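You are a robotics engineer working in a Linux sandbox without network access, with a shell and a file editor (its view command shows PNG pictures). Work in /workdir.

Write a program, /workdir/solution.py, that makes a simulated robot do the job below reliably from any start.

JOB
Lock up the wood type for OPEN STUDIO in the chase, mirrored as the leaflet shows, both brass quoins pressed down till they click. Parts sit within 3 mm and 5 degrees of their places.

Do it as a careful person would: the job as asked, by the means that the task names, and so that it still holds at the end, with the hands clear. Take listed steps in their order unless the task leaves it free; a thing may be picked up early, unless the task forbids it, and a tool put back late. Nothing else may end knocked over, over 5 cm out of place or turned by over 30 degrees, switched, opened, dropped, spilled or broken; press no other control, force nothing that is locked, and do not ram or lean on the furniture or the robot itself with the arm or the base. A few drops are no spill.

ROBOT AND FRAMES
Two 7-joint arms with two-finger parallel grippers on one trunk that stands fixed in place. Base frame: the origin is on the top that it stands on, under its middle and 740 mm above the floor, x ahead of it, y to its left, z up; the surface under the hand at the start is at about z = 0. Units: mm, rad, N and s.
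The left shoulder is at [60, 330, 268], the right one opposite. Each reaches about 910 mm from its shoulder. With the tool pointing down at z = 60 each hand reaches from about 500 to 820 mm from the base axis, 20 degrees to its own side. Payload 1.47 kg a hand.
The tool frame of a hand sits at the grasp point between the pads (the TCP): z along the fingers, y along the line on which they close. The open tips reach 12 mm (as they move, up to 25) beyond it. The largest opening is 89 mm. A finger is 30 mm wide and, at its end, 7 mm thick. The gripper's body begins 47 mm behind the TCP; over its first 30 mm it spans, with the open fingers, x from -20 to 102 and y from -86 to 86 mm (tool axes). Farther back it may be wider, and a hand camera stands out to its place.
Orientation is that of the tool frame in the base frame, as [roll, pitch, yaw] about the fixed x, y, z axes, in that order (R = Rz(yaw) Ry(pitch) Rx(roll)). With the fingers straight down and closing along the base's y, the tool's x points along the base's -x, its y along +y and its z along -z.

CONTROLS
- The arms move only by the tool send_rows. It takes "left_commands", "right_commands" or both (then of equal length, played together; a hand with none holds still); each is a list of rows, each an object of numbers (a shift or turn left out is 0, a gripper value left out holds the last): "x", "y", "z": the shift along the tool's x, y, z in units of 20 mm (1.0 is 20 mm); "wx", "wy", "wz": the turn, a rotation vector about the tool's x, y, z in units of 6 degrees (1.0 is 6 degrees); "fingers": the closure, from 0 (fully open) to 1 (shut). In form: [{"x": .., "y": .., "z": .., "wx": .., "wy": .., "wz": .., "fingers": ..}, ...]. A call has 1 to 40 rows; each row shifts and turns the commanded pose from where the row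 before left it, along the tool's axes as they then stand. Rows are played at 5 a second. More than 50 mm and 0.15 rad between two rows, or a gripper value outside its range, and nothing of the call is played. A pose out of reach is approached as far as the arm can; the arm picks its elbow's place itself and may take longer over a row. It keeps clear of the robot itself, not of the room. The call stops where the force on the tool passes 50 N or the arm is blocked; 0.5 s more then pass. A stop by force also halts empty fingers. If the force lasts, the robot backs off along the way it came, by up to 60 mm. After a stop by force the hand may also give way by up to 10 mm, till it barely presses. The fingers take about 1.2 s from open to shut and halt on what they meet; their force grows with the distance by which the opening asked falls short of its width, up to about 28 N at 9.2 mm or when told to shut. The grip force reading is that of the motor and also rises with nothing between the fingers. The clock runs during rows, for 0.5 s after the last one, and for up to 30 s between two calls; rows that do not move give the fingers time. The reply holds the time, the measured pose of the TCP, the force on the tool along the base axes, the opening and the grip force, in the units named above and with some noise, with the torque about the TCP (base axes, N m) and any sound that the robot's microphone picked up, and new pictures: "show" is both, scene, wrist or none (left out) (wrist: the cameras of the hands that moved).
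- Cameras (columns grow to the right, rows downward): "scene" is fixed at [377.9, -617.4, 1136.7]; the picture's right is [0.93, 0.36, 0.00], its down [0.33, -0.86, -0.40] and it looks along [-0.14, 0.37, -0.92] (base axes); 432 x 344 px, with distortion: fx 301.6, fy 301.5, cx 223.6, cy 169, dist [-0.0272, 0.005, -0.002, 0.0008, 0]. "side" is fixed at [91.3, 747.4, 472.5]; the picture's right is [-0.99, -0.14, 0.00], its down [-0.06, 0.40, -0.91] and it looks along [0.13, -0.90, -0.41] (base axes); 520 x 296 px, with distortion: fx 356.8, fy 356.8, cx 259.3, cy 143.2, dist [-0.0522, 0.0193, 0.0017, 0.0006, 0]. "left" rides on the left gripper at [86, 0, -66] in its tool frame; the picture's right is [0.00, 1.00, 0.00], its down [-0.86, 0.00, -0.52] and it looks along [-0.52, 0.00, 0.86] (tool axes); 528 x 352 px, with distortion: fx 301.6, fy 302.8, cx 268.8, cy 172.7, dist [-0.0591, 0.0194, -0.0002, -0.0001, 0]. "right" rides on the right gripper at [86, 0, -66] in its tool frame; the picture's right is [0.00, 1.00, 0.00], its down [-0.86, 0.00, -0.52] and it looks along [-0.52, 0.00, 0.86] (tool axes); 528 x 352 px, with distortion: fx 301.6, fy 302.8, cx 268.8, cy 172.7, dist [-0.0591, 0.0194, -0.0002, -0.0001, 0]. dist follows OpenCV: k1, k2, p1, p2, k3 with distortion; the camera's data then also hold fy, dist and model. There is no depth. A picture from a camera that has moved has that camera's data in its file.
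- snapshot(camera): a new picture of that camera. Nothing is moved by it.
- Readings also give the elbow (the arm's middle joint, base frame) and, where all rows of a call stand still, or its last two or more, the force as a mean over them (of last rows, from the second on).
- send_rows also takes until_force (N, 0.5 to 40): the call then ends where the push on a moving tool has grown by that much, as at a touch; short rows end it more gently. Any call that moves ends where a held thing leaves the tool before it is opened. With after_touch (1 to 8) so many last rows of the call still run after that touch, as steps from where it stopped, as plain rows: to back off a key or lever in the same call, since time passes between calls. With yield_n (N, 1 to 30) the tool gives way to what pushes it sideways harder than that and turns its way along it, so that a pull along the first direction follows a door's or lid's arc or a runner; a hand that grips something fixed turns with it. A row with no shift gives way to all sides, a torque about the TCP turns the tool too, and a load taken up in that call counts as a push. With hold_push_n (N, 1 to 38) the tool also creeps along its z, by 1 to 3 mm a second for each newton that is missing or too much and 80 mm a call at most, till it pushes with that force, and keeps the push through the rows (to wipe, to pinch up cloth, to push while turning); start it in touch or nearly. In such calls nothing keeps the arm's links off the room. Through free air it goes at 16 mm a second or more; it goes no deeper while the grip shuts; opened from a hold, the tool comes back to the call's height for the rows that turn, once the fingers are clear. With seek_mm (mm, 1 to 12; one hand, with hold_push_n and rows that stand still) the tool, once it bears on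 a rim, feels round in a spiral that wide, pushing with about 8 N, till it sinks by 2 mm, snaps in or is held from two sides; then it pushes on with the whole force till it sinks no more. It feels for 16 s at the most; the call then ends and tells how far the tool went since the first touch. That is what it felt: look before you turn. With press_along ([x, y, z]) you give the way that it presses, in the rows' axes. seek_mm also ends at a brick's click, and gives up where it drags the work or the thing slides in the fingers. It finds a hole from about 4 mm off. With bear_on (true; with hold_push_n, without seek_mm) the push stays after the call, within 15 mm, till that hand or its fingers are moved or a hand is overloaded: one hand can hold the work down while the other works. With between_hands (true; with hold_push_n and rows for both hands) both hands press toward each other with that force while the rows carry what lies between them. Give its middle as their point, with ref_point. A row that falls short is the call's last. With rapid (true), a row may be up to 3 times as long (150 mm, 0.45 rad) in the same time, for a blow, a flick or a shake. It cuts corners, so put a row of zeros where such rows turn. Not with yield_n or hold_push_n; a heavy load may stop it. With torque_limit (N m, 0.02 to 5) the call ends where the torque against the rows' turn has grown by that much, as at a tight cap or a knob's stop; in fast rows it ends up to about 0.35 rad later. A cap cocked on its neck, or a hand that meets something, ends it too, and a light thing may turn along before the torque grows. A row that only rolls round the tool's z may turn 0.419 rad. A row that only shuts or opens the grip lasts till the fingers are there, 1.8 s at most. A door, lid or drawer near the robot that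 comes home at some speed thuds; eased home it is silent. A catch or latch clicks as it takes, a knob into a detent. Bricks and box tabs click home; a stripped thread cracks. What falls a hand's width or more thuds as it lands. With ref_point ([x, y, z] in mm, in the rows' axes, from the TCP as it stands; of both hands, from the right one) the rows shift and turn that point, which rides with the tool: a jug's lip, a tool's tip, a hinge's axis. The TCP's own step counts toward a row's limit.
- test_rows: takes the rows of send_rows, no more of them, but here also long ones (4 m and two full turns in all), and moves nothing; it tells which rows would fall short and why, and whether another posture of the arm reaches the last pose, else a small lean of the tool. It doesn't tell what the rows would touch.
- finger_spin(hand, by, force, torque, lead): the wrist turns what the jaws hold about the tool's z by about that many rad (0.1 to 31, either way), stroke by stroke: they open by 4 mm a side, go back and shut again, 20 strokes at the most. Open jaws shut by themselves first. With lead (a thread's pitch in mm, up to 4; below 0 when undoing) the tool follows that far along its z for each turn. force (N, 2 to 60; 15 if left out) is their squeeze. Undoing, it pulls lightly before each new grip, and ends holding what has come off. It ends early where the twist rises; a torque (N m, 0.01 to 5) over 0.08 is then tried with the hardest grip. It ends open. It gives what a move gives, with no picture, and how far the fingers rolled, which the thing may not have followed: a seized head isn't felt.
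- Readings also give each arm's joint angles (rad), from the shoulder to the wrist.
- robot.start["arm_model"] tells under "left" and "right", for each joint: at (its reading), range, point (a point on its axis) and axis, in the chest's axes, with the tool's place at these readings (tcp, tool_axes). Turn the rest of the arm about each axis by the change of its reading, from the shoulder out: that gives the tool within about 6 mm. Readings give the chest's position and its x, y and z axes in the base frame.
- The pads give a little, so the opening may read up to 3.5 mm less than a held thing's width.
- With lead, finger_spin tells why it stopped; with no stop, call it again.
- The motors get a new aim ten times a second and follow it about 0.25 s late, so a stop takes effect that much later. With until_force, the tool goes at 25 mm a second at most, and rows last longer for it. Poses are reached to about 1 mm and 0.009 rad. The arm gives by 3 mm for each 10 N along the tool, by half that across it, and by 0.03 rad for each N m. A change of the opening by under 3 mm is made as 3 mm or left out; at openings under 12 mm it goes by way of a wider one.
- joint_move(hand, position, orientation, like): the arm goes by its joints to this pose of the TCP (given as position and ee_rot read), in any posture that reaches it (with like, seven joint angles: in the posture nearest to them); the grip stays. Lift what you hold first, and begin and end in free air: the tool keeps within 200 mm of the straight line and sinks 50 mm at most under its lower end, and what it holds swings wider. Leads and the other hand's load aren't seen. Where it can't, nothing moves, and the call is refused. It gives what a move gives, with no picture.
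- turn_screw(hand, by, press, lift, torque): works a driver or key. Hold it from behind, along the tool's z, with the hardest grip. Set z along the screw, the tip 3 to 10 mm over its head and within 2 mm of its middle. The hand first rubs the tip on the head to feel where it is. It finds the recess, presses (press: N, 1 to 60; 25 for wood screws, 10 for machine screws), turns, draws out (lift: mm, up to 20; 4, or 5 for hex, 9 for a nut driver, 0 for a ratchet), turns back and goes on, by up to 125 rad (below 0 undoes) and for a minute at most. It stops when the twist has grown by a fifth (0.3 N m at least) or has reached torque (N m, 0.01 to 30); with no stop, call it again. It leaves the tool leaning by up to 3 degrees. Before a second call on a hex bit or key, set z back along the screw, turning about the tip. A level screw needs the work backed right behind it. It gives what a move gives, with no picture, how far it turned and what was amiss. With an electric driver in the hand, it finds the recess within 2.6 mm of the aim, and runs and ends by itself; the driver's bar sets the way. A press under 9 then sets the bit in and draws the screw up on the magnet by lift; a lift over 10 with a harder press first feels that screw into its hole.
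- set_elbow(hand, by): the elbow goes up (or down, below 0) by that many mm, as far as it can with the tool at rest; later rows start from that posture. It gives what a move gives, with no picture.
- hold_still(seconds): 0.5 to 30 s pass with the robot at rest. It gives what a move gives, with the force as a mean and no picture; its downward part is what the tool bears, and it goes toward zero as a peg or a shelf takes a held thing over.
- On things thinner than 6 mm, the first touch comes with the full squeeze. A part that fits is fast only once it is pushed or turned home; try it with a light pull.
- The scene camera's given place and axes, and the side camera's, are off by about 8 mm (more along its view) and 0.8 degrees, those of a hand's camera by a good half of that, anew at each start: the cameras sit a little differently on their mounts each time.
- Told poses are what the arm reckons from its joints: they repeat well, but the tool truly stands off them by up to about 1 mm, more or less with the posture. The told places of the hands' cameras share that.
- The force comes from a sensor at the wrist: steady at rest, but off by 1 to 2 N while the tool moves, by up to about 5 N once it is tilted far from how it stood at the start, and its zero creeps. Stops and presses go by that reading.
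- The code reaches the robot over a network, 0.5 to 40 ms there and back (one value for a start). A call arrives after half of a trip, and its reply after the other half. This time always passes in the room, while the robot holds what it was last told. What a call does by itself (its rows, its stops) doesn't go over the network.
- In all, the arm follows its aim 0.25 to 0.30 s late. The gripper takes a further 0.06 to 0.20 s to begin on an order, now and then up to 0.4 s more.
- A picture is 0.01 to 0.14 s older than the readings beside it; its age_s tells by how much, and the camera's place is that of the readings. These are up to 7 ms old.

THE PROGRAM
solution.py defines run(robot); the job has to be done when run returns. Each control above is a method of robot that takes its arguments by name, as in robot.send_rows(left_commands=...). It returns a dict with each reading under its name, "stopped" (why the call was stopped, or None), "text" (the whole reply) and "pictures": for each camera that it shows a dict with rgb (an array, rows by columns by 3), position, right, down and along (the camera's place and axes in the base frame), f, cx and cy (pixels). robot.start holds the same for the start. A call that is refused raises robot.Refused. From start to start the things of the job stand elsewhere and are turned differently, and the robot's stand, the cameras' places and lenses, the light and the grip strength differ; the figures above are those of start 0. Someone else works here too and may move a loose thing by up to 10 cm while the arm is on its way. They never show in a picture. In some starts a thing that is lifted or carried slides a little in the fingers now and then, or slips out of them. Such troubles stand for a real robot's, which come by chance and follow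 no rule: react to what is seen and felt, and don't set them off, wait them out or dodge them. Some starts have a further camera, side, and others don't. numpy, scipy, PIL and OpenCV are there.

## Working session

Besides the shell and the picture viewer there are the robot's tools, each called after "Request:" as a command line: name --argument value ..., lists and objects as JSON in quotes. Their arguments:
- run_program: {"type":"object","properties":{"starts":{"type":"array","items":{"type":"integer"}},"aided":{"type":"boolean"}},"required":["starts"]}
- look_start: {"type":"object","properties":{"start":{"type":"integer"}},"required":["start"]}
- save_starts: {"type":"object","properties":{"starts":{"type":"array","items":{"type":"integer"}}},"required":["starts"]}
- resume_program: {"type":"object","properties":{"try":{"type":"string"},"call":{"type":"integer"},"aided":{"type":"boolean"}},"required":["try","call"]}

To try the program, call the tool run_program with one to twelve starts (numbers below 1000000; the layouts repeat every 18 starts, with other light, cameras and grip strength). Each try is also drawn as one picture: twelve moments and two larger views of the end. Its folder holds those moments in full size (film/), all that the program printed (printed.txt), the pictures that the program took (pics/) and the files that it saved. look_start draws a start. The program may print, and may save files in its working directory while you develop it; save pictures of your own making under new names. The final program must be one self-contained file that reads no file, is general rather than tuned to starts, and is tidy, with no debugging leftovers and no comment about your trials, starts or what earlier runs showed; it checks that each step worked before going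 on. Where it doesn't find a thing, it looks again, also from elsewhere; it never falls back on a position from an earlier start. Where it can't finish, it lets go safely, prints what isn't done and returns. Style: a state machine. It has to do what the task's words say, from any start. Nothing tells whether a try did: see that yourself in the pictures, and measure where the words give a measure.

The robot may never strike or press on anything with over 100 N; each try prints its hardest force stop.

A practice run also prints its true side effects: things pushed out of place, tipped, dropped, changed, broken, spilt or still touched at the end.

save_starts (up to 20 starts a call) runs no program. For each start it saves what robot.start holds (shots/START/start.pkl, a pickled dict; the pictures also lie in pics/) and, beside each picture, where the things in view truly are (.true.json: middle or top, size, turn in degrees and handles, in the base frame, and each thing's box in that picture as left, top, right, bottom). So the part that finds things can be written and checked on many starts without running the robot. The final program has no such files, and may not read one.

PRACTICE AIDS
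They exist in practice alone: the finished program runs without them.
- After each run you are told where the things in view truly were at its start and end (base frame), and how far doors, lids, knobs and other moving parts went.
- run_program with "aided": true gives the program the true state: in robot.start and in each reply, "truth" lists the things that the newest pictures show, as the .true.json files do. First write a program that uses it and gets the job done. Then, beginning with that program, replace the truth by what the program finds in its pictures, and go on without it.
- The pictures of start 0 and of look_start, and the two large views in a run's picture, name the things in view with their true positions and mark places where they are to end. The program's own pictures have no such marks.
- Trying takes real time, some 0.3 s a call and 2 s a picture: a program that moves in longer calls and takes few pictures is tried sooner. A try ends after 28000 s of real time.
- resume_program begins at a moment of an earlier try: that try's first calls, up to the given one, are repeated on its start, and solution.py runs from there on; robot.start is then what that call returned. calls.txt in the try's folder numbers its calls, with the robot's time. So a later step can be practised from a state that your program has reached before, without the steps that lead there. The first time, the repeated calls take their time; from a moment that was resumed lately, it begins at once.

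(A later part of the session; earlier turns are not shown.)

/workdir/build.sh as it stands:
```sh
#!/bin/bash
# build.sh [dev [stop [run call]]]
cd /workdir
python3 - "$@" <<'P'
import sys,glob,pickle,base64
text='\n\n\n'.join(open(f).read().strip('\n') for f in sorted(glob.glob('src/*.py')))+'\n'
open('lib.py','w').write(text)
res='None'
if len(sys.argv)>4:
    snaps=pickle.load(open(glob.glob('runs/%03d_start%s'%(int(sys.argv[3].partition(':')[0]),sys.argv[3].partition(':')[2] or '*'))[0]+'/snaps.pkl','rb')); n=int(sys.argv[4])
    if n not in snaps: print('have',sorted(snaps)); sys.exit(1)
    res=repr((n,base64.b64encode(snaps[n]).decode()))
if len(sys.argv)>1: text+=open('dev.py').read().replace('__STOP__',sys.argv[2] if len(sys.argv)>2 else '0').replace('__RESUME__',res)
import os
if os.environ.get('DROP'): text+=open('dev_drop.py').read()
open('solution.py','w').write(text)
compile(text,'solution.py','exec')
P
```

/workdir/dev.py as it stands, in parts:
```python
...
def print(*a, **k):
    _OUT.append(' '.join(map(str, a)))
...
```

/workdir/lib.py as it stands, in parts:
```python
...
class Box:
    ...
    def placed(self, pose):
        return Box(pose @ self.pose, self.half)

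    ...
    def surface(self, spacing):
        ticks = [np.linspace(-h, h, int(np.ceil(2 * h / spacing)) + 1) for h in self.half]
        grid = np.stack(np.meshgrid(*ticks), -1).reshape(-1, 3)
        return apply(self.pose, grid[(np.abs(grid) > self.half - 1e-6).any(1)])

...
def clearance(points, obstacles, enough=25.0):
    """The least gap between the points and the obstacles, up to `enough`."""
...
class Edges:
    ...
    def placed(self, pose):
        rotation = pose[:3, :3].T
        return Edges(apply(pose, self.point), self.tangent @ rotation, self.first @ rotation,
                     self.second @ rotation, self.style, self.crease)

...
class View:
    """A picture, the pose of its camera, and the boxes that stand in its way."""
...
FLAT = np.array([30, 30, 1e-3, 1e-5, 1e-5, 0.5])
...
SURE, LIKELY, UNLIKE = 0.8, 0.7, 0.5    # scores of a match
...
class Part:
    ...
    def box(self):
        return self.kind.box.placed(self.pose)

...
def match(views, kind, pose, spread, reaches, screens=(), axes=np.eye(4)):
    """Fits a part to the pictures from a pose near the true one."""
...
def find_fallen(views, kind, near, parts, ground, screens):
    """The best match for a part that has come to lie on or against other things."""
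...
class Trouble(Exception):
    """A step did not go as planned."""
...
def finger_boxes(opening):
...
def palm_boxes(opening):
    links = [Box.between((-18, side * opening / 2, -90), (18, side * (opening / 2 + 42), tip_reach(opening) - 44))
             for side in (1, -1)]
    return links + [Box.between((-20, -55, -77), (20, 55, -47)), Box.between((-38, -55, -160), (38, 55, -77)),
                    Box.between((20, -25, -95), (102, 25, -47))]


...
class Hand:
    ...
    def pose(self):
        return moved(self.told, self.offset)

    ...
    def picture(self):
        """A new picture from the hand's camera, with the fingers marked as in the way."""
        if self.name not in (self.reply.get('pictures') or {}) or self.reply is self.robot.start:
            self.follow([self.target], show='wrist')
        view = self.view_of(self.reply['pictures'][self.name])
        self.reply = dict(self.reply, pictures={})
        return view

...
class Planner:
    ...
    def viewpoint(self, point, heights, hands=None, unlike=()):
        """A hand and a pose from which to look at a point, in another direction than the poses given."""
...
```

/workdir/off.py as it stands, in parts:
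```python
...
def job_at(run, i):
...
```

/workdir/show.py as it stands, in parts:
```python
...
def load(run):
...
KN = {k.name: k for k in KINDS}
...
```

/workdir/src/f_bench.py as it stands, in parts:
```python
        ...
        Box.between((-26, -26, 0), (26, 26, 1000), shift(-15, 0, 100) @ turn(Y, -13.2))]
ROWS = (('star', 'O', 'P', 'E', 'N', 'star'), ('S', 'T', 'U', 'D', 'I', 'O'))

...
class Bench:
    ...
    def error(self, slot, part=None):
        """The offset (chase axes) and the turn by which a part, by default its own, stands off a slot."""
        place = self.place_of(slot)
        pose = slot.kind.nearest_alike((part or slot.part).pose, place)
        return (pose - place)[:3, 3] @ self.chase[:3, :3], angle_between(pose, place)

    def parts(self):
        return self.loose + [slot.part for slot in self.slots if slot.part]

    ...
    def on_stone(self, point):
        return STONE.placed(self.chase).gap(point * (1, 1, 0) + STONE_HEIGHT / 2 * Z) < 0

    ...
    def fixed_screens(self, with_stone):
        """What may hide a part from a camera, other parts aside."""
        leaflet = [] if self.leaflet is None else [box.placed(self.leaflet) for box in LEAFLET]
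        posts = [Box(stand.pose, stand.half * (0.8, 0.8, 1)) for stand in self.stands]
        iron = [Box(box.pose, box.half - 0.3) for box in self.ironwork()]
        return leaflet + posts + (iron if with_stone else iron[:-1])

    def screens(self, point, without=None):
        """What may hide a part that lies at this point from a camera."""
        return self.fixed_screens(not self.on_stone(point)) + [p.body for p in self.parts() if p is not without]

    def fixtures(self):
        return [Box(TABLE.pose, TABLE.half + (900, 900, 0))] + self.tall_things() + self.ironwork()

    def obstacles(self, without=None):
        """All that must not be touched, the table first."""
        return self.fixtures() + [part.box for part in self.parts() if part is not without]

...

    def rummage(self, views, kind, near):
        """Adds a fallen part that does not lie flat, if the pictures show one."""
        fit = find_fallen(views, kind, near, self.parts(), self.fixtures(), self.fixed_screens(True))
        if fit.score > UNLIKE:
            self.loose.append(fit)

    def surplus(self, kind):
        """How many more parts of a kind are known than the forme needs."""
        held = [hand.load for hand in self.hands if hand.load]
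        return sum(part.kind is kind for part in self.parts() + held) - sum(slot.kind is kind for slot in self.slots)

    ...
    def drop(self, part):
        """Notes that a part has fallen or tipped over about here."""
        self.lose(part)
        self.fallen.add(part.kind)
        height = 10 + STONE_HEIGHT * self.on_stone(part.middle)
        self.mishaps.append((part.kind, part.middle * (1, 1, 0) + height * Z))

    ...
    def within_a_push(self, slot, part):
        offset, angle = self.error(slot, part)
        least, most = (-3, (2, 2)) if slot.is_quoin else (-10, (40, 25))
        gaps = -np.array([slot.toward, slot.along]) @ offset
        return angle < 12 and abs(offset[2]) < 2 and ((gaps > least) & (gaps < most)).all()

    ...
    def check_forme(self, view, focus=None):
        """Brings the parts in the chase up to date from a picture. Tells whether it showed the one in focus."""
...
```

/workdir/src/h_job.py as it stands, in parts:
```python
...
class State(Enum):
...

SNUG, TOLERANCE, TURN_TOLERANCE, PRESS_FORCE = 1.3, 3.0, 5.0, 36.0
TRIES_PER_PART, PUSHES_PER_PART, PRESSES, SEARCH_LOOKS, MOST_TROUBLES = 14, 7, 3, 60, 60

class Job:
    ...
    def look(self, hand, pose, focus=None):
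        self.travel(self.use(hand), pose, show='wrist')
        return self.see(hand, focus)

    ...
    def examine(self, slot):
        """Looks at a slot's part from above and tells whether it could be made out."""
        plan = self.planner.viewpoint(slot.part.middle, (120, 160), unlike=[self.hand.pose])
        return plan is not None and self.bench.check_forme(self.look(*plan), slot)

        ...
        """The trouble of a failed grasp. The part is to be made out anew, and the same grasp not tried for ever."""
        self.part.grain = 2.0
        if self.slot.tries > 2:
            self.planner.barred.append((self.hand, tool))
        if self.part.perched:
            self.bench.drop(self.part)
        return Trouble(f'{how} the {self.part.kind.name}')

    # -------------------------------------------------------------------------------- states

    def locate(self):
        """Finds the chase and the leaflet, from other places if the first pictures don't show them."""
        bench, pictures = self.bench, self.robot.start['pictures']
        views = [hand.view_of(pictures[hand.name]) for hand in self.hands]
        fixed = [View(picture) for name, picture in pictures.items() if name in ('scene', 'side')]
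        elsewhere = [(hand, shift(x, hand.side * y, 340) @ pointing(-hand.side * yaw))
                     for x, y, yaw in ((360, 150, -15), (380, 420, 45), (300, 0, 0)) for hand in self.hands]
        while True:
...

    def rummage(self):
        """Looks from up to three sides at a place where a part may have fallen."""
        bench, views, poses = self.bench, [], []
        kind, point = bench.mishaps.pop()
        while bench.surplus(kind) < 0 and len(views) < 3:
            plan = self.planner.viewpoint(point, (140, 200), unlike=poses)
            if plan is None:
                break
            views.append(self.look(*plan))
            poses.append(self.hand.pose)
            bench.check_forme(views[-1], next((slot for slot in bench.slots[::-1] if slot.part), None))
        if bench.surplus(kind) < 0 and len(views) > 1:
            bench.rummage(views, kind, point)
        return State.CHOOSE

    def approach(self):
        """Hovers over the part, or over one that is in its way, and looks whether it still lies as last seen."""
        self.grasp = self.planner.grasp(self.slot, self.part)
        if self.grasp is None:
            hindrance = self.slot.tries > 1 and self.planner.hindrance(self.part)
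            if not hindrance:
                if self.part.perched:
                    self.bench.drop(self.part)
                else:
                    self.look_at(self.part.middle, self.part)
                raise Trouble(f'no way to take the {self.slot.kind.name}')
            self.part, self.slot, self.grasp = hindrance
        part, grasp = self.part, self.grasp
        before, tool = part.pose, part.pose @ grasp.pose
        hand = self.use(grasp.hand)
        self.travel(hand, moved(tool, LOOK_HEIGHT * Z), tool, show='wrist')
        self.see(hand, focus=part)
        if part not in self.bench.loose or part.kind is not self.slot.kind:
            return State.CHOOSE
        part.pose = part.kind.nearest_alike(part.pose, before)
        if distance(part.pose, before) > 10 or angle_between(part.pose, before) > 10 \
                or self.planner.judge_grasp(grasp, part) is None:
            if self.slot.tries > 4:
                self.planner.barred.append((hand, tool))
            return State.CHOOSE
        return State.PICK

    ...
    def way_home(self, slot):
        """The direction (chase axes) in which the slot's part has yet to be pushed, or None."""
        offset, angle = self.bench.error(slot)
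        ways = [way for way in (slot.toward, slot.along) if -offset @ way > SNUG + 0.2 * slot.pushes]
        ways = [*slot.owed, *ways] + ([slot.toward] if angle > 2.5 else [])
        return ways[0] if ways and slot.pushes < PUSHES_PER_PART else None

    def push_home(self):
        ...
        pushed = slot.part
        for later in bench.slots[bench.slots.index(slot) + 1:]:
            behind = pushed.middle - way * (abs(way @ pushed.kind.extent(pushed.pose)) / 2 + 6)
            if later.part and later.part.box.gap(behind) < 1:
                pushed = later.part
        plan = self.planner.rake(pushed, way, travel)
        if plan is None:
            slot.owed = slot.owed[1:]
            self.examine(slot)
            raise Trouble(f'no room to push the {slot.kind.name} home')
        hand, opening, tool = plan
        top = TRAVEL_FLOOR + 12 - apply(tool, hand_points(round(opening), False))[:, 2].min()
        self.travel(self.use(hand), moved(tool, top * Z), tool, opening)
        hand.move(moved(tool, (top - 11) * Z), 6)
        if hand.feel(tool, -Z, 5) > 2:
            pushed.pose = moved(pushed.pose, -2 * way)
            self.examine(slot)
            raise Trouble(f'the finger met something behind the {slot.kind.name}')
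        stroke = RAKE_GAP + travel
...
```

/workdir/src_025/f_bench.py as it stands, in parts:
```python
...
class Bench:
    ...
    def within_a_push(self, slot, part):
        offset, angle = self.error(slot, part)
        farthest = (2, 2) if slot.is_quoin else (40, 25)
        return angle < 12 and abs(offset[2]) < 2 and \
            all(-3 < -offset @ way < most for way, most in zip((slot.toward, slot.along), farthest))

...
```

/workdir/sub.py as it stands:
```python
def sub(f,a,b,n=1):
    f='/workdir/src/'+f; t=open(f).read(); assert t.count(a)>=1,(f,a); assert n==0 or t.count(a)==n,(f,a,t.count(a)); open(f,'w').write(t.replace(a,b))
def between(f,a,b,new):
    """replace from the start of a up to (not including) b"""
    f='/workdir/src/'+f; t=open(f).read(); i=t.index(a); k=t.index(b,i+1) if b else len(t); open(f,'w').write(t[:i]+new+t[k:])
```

```bash
cd /workdir && grep -c snap runs/027_start37/out.txt; n=$(grep -n "INJECTED short bar" runs/027_start49/out.txt | cut -d: -f1); tail -n +$n runs/027_start49/out.txt | grep -v "set_elbow\|joint_move\|cpu\|RECOVER" | cut -c1-170 | head -64
```

```text
2
SET_IN: the left hand stopped on its way: INJECTED short bar
#603 t=1109 RUMMAGE short bar [left]
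  found short bar[342.4 213.   29. ] up[-0.0, -0.0, 1.0]:0.85
#607 t=1111 PUSH_HOME short bar [left]
  forme O(0.0,0.0,0.0|0.83) long bar(-0.0,0.0,0.0|0.87) short bar(-0.0,-0.9,3.0|0.55) off [-0.4  0.   0. ]
#617 t=1135 PUSH_HOME short bar [right]
    #622 send_rows right t=1142.1 at [320.8, 209.8, 50.4] F [-0.4, 0.3, 0.9] w 88.7 stopped in row 6 (right hand): TOUCH  
    #623 send_rows right t=1144.3 at [320.3, 210.1, 50.1] F [-0.4, 0.2, 0.9] w 88.7 stopped in row 8 (right hand): TOUCH  
PUSH_HOME: the finger met something behind the short bar
#628 t=1152 PUSH_HOME short bar [right]
  forme O(-0.1,-0.0,0.2|0.83) long bar(-0.0,0.0,0.0|0.87) short bar(-8.1,0.0,3.9|0.78) off [-0.1  0.2  0. ]
#638 t=1169 PUSH_HOME short bar [right]
    #642 send_rows right t=1176.1 at [337.7, 231.2, 61.0] F [-0.2, -0.2, 1.3] w 0.0 stopped in row 4 (right hand): TOUCH  
PUSH_HOME: the finger met something behind the short bar
#648 t=1185 PUSH_HOME short bar [right]
    #654 send_rows right t=1191.8 at [335.9, 229.9, 61.0] F [-0.6, -0.4, 0.9] w 0.0 stopped in row 4 (right hand): TOUCH  
PUSH_HOME: the finger met something behind the short bar
#660 t=1201 PUSH_HOME short bar [right]
    #667 send_rows right t=1209.2 at [337.2, 230.4, 61.1] F [-0.1, -0.3, 1.0] w 0.0 stopped in row 4 (right hand): TOUCH  
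PUSH_HOME: the finger met something behind the short bar
#673 t=1218 PUSH_HOME short bar [right]
PUSH_HOME: the finger met something behind the short bar
#685 t=1234 INSPECT long quoin [right]
  forme star(0.0,0.0,0.1|0.86) O(0.0,0.0,0.3|0.87) P(0.0,0.0,0.2|0.88) E(0.0,0.0,0.3|0.88) N(0.0,0.0,0.2|0.83) star(-0.0,0.0,0.3|0.80) reglet(-0.2,0.0,0.0|0.86) S(0.0,0.0
#690 t=1237 APPROACH long quoin [right]
  long quoin at [219.7 434.1   7.7] up [-1.  0. -0.] score 0.79 left w56.0 o72.0 lean 30 rest True q [ 13. -46. -17. 172.  17.  66.  56.] -> PICK
#695 t=1251 PICK long quoin [left]
#699 t=1259 SET_ASIDE long quoin [left]
  in hand long quoin moved [-0.   0.1 -0.3] turned [ 0.1 -1.7  0. ] score 0.83 w 56.0
    #703 send_rows left t=1267.5 at [537.6, 429.8, 25.4] F [0.8, -0.6, 0.4] w 56.0 stopped in row 13 (left hand): TOUCH  
#705 t=1270 APPROACH long quoin [left]
  long quoin at [530.6 410.2  11. ] up [-0.  0.  1.] score 0.91 left w15.400000000000004 o31.400000000000006 lean 0 rest False q [-18.   9.  28. 123.  -6.  49.  34.] -> P
#707 t=1274 PICK long quoin [left]
#711 t=1282 INSERT long quoin [left]
  in hand long quoin moved [ 0.   0.1 -0.9] turned [-0.1  0.2 -0. ] score 0.84 w 15.9
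    #715 send_rows left t=1289.1 at [256.1, 112.9, 72.2] F [0.6, 0.0, -0.1] w 15.9 stopped in row 13 (left hand): TOUCH  
    #716 send_rows left t=1290.7 at [256.1, 112.9, 72.2] F [0.3, 0.1, -0.2] w 15.9 stopped in row 5 (left hand): TOUCH  
#721 t=1300 PRESS long quoin [left]
    #724 send_rows left t=1308.6 at [255.5, 113.0, 66.4] F [0.0, 1.1, 2.1] w 0.0 stopped in row 33 (left hand): TOUCH {'heard': 'snap'} 
  forme long bar(0.0,0.0,0.0|0.87) short bar(-6.8,0.0,3.1|0.70) long quoin(0.0,0.0,0.0|0.80) off [-0.3  0.2  0. ]
#725 t=1310 INSPECT short quoin [left]
  forme star(0.0,0.0,0.1|0.86) O(0.0,-0.2,1.1|0.84) P(-0.3,0.0,0.1|0.82) E(-0.1,0.0,0.0|0.85) N(-0.4,-0.0,0.2|0.85) star(-0.5,-0.0,0.3|0.85) reglet(-0.2,0.0,0.0|0.86) S(0
#727 t=1312 APPROACH short quoin [left]
  short quoin at [ 133.4 -191.1    7.7] up [-1.  0.  0.] score 0.91 right w22.0 o38.0 lean 22 rest True q [ 14. -57.  52. 162.  30.  85. -40.] -> PICK
#732 t=1324 PICK short quoin [right]
#736 t=1332 SET_ASIDE short quoin [right]
  in hand short quoin moved [-0.   0.2 -0.3] turned [ 0.1 -0.9 -0.1] score 0.88 w 22.0
    #741 send_rows right t=1339.5 at [356.5, -154.1, 32.3] F [-0.6, 0.8, -0.2] w 22.0 stopped in row 12 (right hand): TOUCH  
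#743 t=1343 APPROACH short quoin [right]
  short quoin at [ 350.  -159.8    7.7] up [-1. -0. -0.] score 0.87 right w40.0 o56.0 lean 30 rest True q [ 32. -14.  18. 151. -33.  52. -58.] -> PICK
#745 t=1346 PICK short quoin [right]
#749 t=1354 SET_ASIDE short quoin [right]
  in hand short quoin moved [-0.  -0.4 -0.8] turned [ 0.   0.6 -0.1] score 0.86 w 40.0
    #753 send_rows right t=1362.2 at [454.6, -86.7, 27.1] F [-0.2, 0.4, -0.3] w 40.0 stopped in row 14 (right hand): TOUCH  
#755 t=1365 APPROACH short quoin [right]
  short quoin at [441.7 -68.8  11. ] up [ 0. -0.  1.] score 0.93 right w15.4 o31.4 lean 0 rest False q [ 35.   5.   0. 127.  -1.  48.  -5.] -> PICK
#757 t=1369 PICK short quoin [right]
#761 t=1376 INSERT short quoin [right]
  in hand short quoin moved [ 0.  -0.   0.1] turned [-0.1 -0.6  0.1] score 0.82 w 15.9
    #765 send_rows right t=1381.3 at [337.9, 219.5, 86.0] F [0.0, 0.8, -0.3] w 15.9 stopped in row 6 (right hand): TOUCH  
    #766 send_rows right t=1382.8 at [337.2, 218.5, 85.7] F [-0.4, 0.6, 0.3] w 15.9 stopped in row 5 (right hand): TOUCH  
    #769 send_rows right t=1386.5 at [337.5, 219.8, 85.9] F [-0.1, 0.9, 0.1] w 15.9 stopped in row 7 (right hand): TOUCH  
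    #770 send_rows right t=1387.9 at [336.2, 219.0, 85.6] F [-1.0, 0.2, 0.5] w 15.9 stopped in row 5 (right hand): TOUCH  
    #773 send_rows right t=1391.6 at [338.9, 218.9, 85.7] F [-0.5, -0.4, 1.2] w 15.9 stopped in row 7 (right hand): TOUCH  
```

```bash
cd /workdir && cat > ed.py <<'E'
from sub import sub, between
between('f_bench.py', '    def rummage(self, views, kind, near):', '    def surplus(self', '''    def in_chase(self, kind):
        """The loose parts of a kind on the stone, where one picture does not show whether they lie flat."""
        return [part for part in self.loose if part.kind is kind and self.on_stone(part.middle)]

    def rummage(self, views, kind, near):
        """Makes out a fallen part, at whatever slant it lies, from several pictures."""
        seeming = self.in_chase(kind)[-1:] if self.surplus(kind) >= 0 else []
        self.loose = [part for part in self.loose if part not in seeming]
        fit = find_fallen(views, kind, near, self.parts(), self.fixtures(), self.fixed_screens(True))
        flat = [match(views, kind, part.pose, FLAT, (3, 2, 1.5, 1), self.screens(near)) for part in seeming]
        if flat and max(flat[0].score + 0.03, UNLIKE) > fit.score:
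            self.loose += seeming
        elif fit.score > UNLIKE:
            self.loose.append(fit)

''')
between('h_job.py', '    def rummage(self):', '    def approach(self):', '''    def rummage(self):
        """Looks from up to three sides at a place where a part may have fallen."""
        bench, views, poses = self.bench, [], []
        kind, point = bench.mishaps.pop()

        def unsure():
            return bench.surplus(kind) < 0 or bench.in_chase(kind)

        while unsure() and len(views) < 3:
            plan = self.planner.viewpoint(point, (140, 200), unlike=poses)
            if plan is None:
                break
            views.append(self.look(*plan))
            poses.append(self.hand.pose)
            bench.check_forme(views[-1], next((slot for slot in bench.slots[::-1] if slot.part), None))
            if bench.surplus(kind) >= 0 and bench.in_chase(kind):
                point = bench.in_chase(kind)[-1].middle
        if unsure() and len(views) > 1:
            bench.rummage(views, kind, point)
        return State.CHOOSE

''')
sub('f_bench.py', '''    def parts(self):
''', '''    def in_place(self, slot):
        offset, angle = self.error(slot)
        return np.linalg.norm(offset) <= TOLERANCE and angle <= TURN_TOLERANCE

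    def parts(self):
''')
sub('f_bench.py', "ROWS = (('star'", "TOLERANCE, TURN_TOLERANCE = 3.0, 5.0\nROWS = (('star'")
sub('h_job.py', "SNUG, TOLERANCE, TURN_TOLERANCE, PRESS_FORCE = 1.3, 3.0, 5.0, 36.0\n", "SNUG = 1.3          # a wider gap is closed by another push\nPRESS_FORCE = 36.0  # N\n")
sub('h_job.py', '''            offset, angle = self.bench.error(slot)
            if np.linalg.norm(offset) > TOLERANCE or angle > TURN_TOLERANCE:
''', '''            if not self.bench.in_place(slot):
                offset, angle = self.bench.error(slot)
''')
sub('h_job.py', '''            self.examine(slot)
            raise Trouble(f'no room to push the {slot.kind.name} home')
''', '''            raise self.thwarted('no room for a finger behind')
''')
sub('h_job.py', '''            self.examine(slot)
            raise Trouble(f'the finger met something behind the {slot.kind.name}')
''', '''            raise self.thwarted('the finger met something behind')
''')
sub('h_job.py', '''    # -------------------------------------------------------------------------------- states
''', '''    def thwarted(self, how):
        """The trouble of a failed push. The part is looked at again, from all sides if that has not helped."""
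        slot = self.slot
        if slot.pushes > 2 and slot.tries < TRIES_PER_PART / 2 and not self.bench.in_place(slot):
            slot.tries += 2
            self.bench.drop(slot.part)
        else:
            self.examine(slot)
        return Trouble(f'{how} the {slot.kind.name}')

    # -------------------------------------------------------------------------------- states
''')
E
python3 ed.py && DROP=1 ./build.sh dev 0 && python3 lint.py && cat > t47.py <<'E'
"""flat rival against the 6-DoF finder on three logged views"""
from off import *
def test(run,ns,name):
    d,log,pics=load(run); idx=[next(k for k,e in enumerate(log) if e['n']>=n) for n in ns]
    j,e,_=job_at(run,idx[-1]); b=j.bench; k=KN[name]
    views=[View(picture(pics[i]),log[i]['pose'],[x.placed(log[i]['tool']) for x in finger_boxes(log[i]['width'])+palm_boxes(log[i]['width'])[:2]]) for i in idx]
    s=[s for s in b.slots if s.kind is k and s.part]
    if s and not b.in_chase(k): b.loose.append(s[-1].part); s[-1].part=None
    p=b.in_chase(k)[-1]; b.loose.remove(p)
    fit=find_fallen(views,k,p.middle,b.parts(),b.fixtures(),b.fixed_screens(True)); flat=match(views,k,p.pose,FLAT,(3,2,1.5,1),b.screens(p.middle))
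    print(run,name,'flat',flat.middle,round(flat.score,2),'free',fit.middle,fit.pose[2,:3].round(2).tolist(),round(fit.score,2),flush=True)
test('27:49',(645,657,670),'short bar')
test('27:49',(657,670,683),'short bar')
test('25:51',(696,702,708),'short bar')
test('25:48',(930,936,942),'long quoin')
test('25:39',(353,371,413),'reglet')
E
OMP_NUM_THREADS=1 python3 t47.py; grep -h "truly, at the end" -r runs/025_start51/*.txt | grep -o "short spacing bar[^;]*"; ls runs/025_start51
```

```text
unused global run
undefined []
27:49 short bar flat [344.2 208.1  29. ] 0.77 free [344.2 207.8  37.7] [0.36, 0.17, 0.92] 0.64
27:49 short bar flat [344.3 207.4  29. ] 0.75 free [344.7 209.7  34.3] [-0.02, -0.12, 0.99] 0.77
25:51 short bar flat [391.3 109.   29. ] 0.71 free [391.4 108.9  32.5] [0.99, 0.11, 0.0] 0.83
25:48 long quoin flat [305.5 194.5  31. ] 0.82 free [305.5 194.6  30.5] [0.02, 0.01, -1.0] 0.83
25:39 reglet flat [ 388.2 -190.4   29. ] 0.8 free [ 387.7 -190.4   36.5] [0.01, -0.1, -0.99] 0.8
calls.txt
film
film.png
log.pkl
out.txt
pics
printed.txt
rum.pkl
snaps.pkl
solution.py
trace.pkl
```

```bash
cd /workdir && cat > ed.py <<'E'
from sub import sub, between
between('f_bench.py', "        flat = [match(views, kind, part.pose, FLAT", '    def surplus(self', '''        best = fit.score
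        for part in seeming:
            flat = match(views, kind, part.pose, FLAT, (3, 2, 1.5, 1), self.screens(near))
            overlap = -clearance(flat.box.surface(4), self.obstacles())
            if flat.score + 0.03 - 0.1 * max(0, overlap - 1.5) > best or best <= UNLIKE:
                self.loose.append(part)
                return
        if best > UNLIKE:
            self.loose.append(fit)

''')
sub('f_bench.py', '''        best = fit.score
        for part in seeming:''', '''        for part in seeming:''')
sub('f_bench.py', "> best or best <= UNLIKE:", "> fit.score or fit.score <= UNLIKE:")
sub('f_bench.py', "        if best > UNLIKE:\n", "        if fit.score > UNLIKE:\n")
sub('f_bench.py', '''        least, most = (-3, (2, 2)) if slot.is_quoin else (-7, (40, 25))
'''.replace('-7','-10'), '''        farthest = (2, 2) if slot.is_quoin else (40, 25)
''')
sub('f_bench.py', "((gaps > least) & (gaps < most)).all()", "((gaps > -3) & (gaps < farthest)).all()")
E
python3 ed.py && DROP=1 ./build.sh dev 0 && python3 lint.py && sed -n '/def in_chase/,/def surplus/p' src/f_bench.py && python3 - <<'E'
import pickle
print([n for n in sorted(pickle.load(open('/workdir/runs/027_start49/snaps.pkl','rb'))) if 590<n<620])
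E
./build.sh dev 0 27:49 603
```

```text
unused global run
undefined []
    def in_chase(self, kind):
        """The loose parts of a kind on the stone, where one picture does not show whether they lie flat."""
        return [part for part in self.loose if part.kind is kind and self.on_stone(part.middle)]

    def rummage(self, views, kind, near):
        """Makes out a fallen part, at whatever slant it lies, from several pictures."""
        seeming = self.in_chase(kind)[-1:] if self.surplus(kind) >= 0 else []
        self.loose = [part for part in self.loose if part not in seeming]
        fit = find_fallen(views, kind, near, self.parts(), self.fixtures(), self.fixed_screens(True))
        for part in seeming:
            flat = match(views, kind, part.pose, FLAT, (3, 2, 1.5, 1), self.screens(near))
            overlap = -clearance(flat.box.surface(4), self.obstacles())
            if flat.score + 0.03 - 0.1 * max(0, overlap - 1.5) > fit.score or fit.score <= UNLIKE:
                self.loose.append(part)
                return
        if fit.score > UNLIKE:
            self.loose.append(fit)

    def surplus(self, kind):
[603, 607, 617]
```

```bash
cd /workdir && sed -n '600,606p' runs/027_start49/calls.txt | cut -c1-150; head -3 runs/027_start49/calls.txt | cut -c1-200
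```

```text
600 1106.3 s send_rows
601 1107.1 s send_rows
602 1107.9 s send_rows
603 1108.7 s send_rows
604 1108.7 s test_rows
605 1109.5 s send_rows
606 1109.6 s test_rows
1 1.4 s test_rows
2 3.9 s send_rows
3 4.0 s test_rows
```

Request:
resume_program --try "027_start49" --call 603 --aided true

```text
start 49: the program ran to its end; ended at 1386 s after 141 calls; force stops 0; side effects: none; picture: runs/028_start49/film.png
truly, at the start (base frame, mm): star block middle [501.0, 123.0, 12.0], turned -180.0 degrees; letter o block middle [240.0, -309.0, 12.0], turned 117.0 degrees; letter p block middle [325.0, 371.0, 12.0], turned 158.0 degrees; letter e block middle [106.0, 95.0, 12.0], turned -89.0 degrees; letter n block middle [447.0, 376.0, 12.0], turned 120.0 degrees; star block middle [97.0, 3.0, 12.0], turned -157.0 degrees; letter s block middle [502.0, -166.0, 12.0], turned 144.0 degrees; letter t block middle [447.0, 313.0, 12.0], turned 69.0 degrees; letter u block middle [486.0, -18.0, 12.0], turned 50.0 degrees; letter d block middle [143.0, 505.0, 12.0], turned 172.0 degrees; letter i block middle [412.0, -220.0, 12.0], turned 128.0 degrees; letter o block middle [286.0, 508.0, 12.0], turned -68.0 degrees; thin reglet middle [462.0, 590.0, 6.0], turned -109.0 degrees; long spacing bar middle [377.0, -89.0, 9.0], turned -116.0 degrees; short spacing bar middle [486.0, 453.0, 9.0], turned -171.0 degrees; short quoin middle [133.0, -191.0, 8.0], turned -17.0 degrees
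truly, at the end (base frame, mm): star block middle [369.0, 44.0, 32.0], turned -90.0 degrees; letter o block middle [306.0, 176.0, 32.0], turned 90.0 degrees; letter p block middle [369.0, 99.0, 32.0], turned -90.0 degrees; letter e block middle [369.0, 125.0, 32.0], turned -90.0 degrees; letter n block middle [369.0, 153.0, 32.0], turned 90.0 degrees; star block middle [369.0, 180.0, 32.0], turned -90.0 degrees; letter s block middle [307.0, 48.0, 32.0], turned -90.0 degrees; letter t block middle [307.0, 75.0, 32.0], turned -90.0 degrees; letter u block middle [307.0, 103.0, 32.0], turned -90.0 degrees; letter d block middle [306.0, 133.0, 32.0], turned -90.0 degrees; letter i block middle [306.0, 154.0, 32.0], turned 90.0 degrees; letter o block middle [369.0, 70.0, 32.0], turned -90.0 degrees; thin reglet middle [338.0, 112.0, 29.0], turned 90.0 degrees; long spacing bar middle [272.0, 112.0, 29.0], turned -90.0 degrees; short spacing bar middle [338.0, 200.0, 29.0], turned -180.0 degrees; short quoin middle [338.0, 218.0, 31.0], turned -90.0 degrees
END calls 744 pics 22 clock 1386 wall 170 cpu 26 troubles 0
```

```bash
cd /workdir && grep -v "set_elbow\|joint_move\|cpu\|RECOVER" runs/028_start49/out.txt | cut -c1-150 | head -12; grep -c snap runs/028_start49/out.txt; DROP=1 ./build.sh dev 0
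```

```text
#603 t=0 RUMMAGE short bar [left]
  found short bar[342.5 211.5  35.6] up[0.05, -0.13, 0.99]:0.84
#611 t=1122 APPROACH short bar [left]
  short bar at [342.3 211.4  35.6] up [ 0.  -0.1  1. ] score 0.75 left w18.0 o34.0 lean 5 rest True q [ -8. -15. -12. 141.  -2.  58. -19.] -> PICK
#614 t=1138 PICK short bar [left]
#618 t=1145 SET_ASIDE short bar [left]
  in hand short bar moved [-0.   0.3 -0.4] turned [-0.   0.3 -0.1] score 0.60 w 17.7
    #622 send_rows left t=1152.0 at [454.3, 405.5, 34.6] F [1.0, -0.2, 0.2] w 17.7 stopped in row 13 (left hand): TOUCH  
#624 t=1155 APPROACH short bar [left]
  short bar at [410.5 379.9   9. ] up [-0. -0.  1.] score 0.77 left w18.0 o34.0 lean 0 rest False q [  7. -14.   1. 148.   1.  46. -23.] -> PICK
#626 t=1156 PICK short bar [left]
#630 t=1164 SET_IN short bar [left]
2
```

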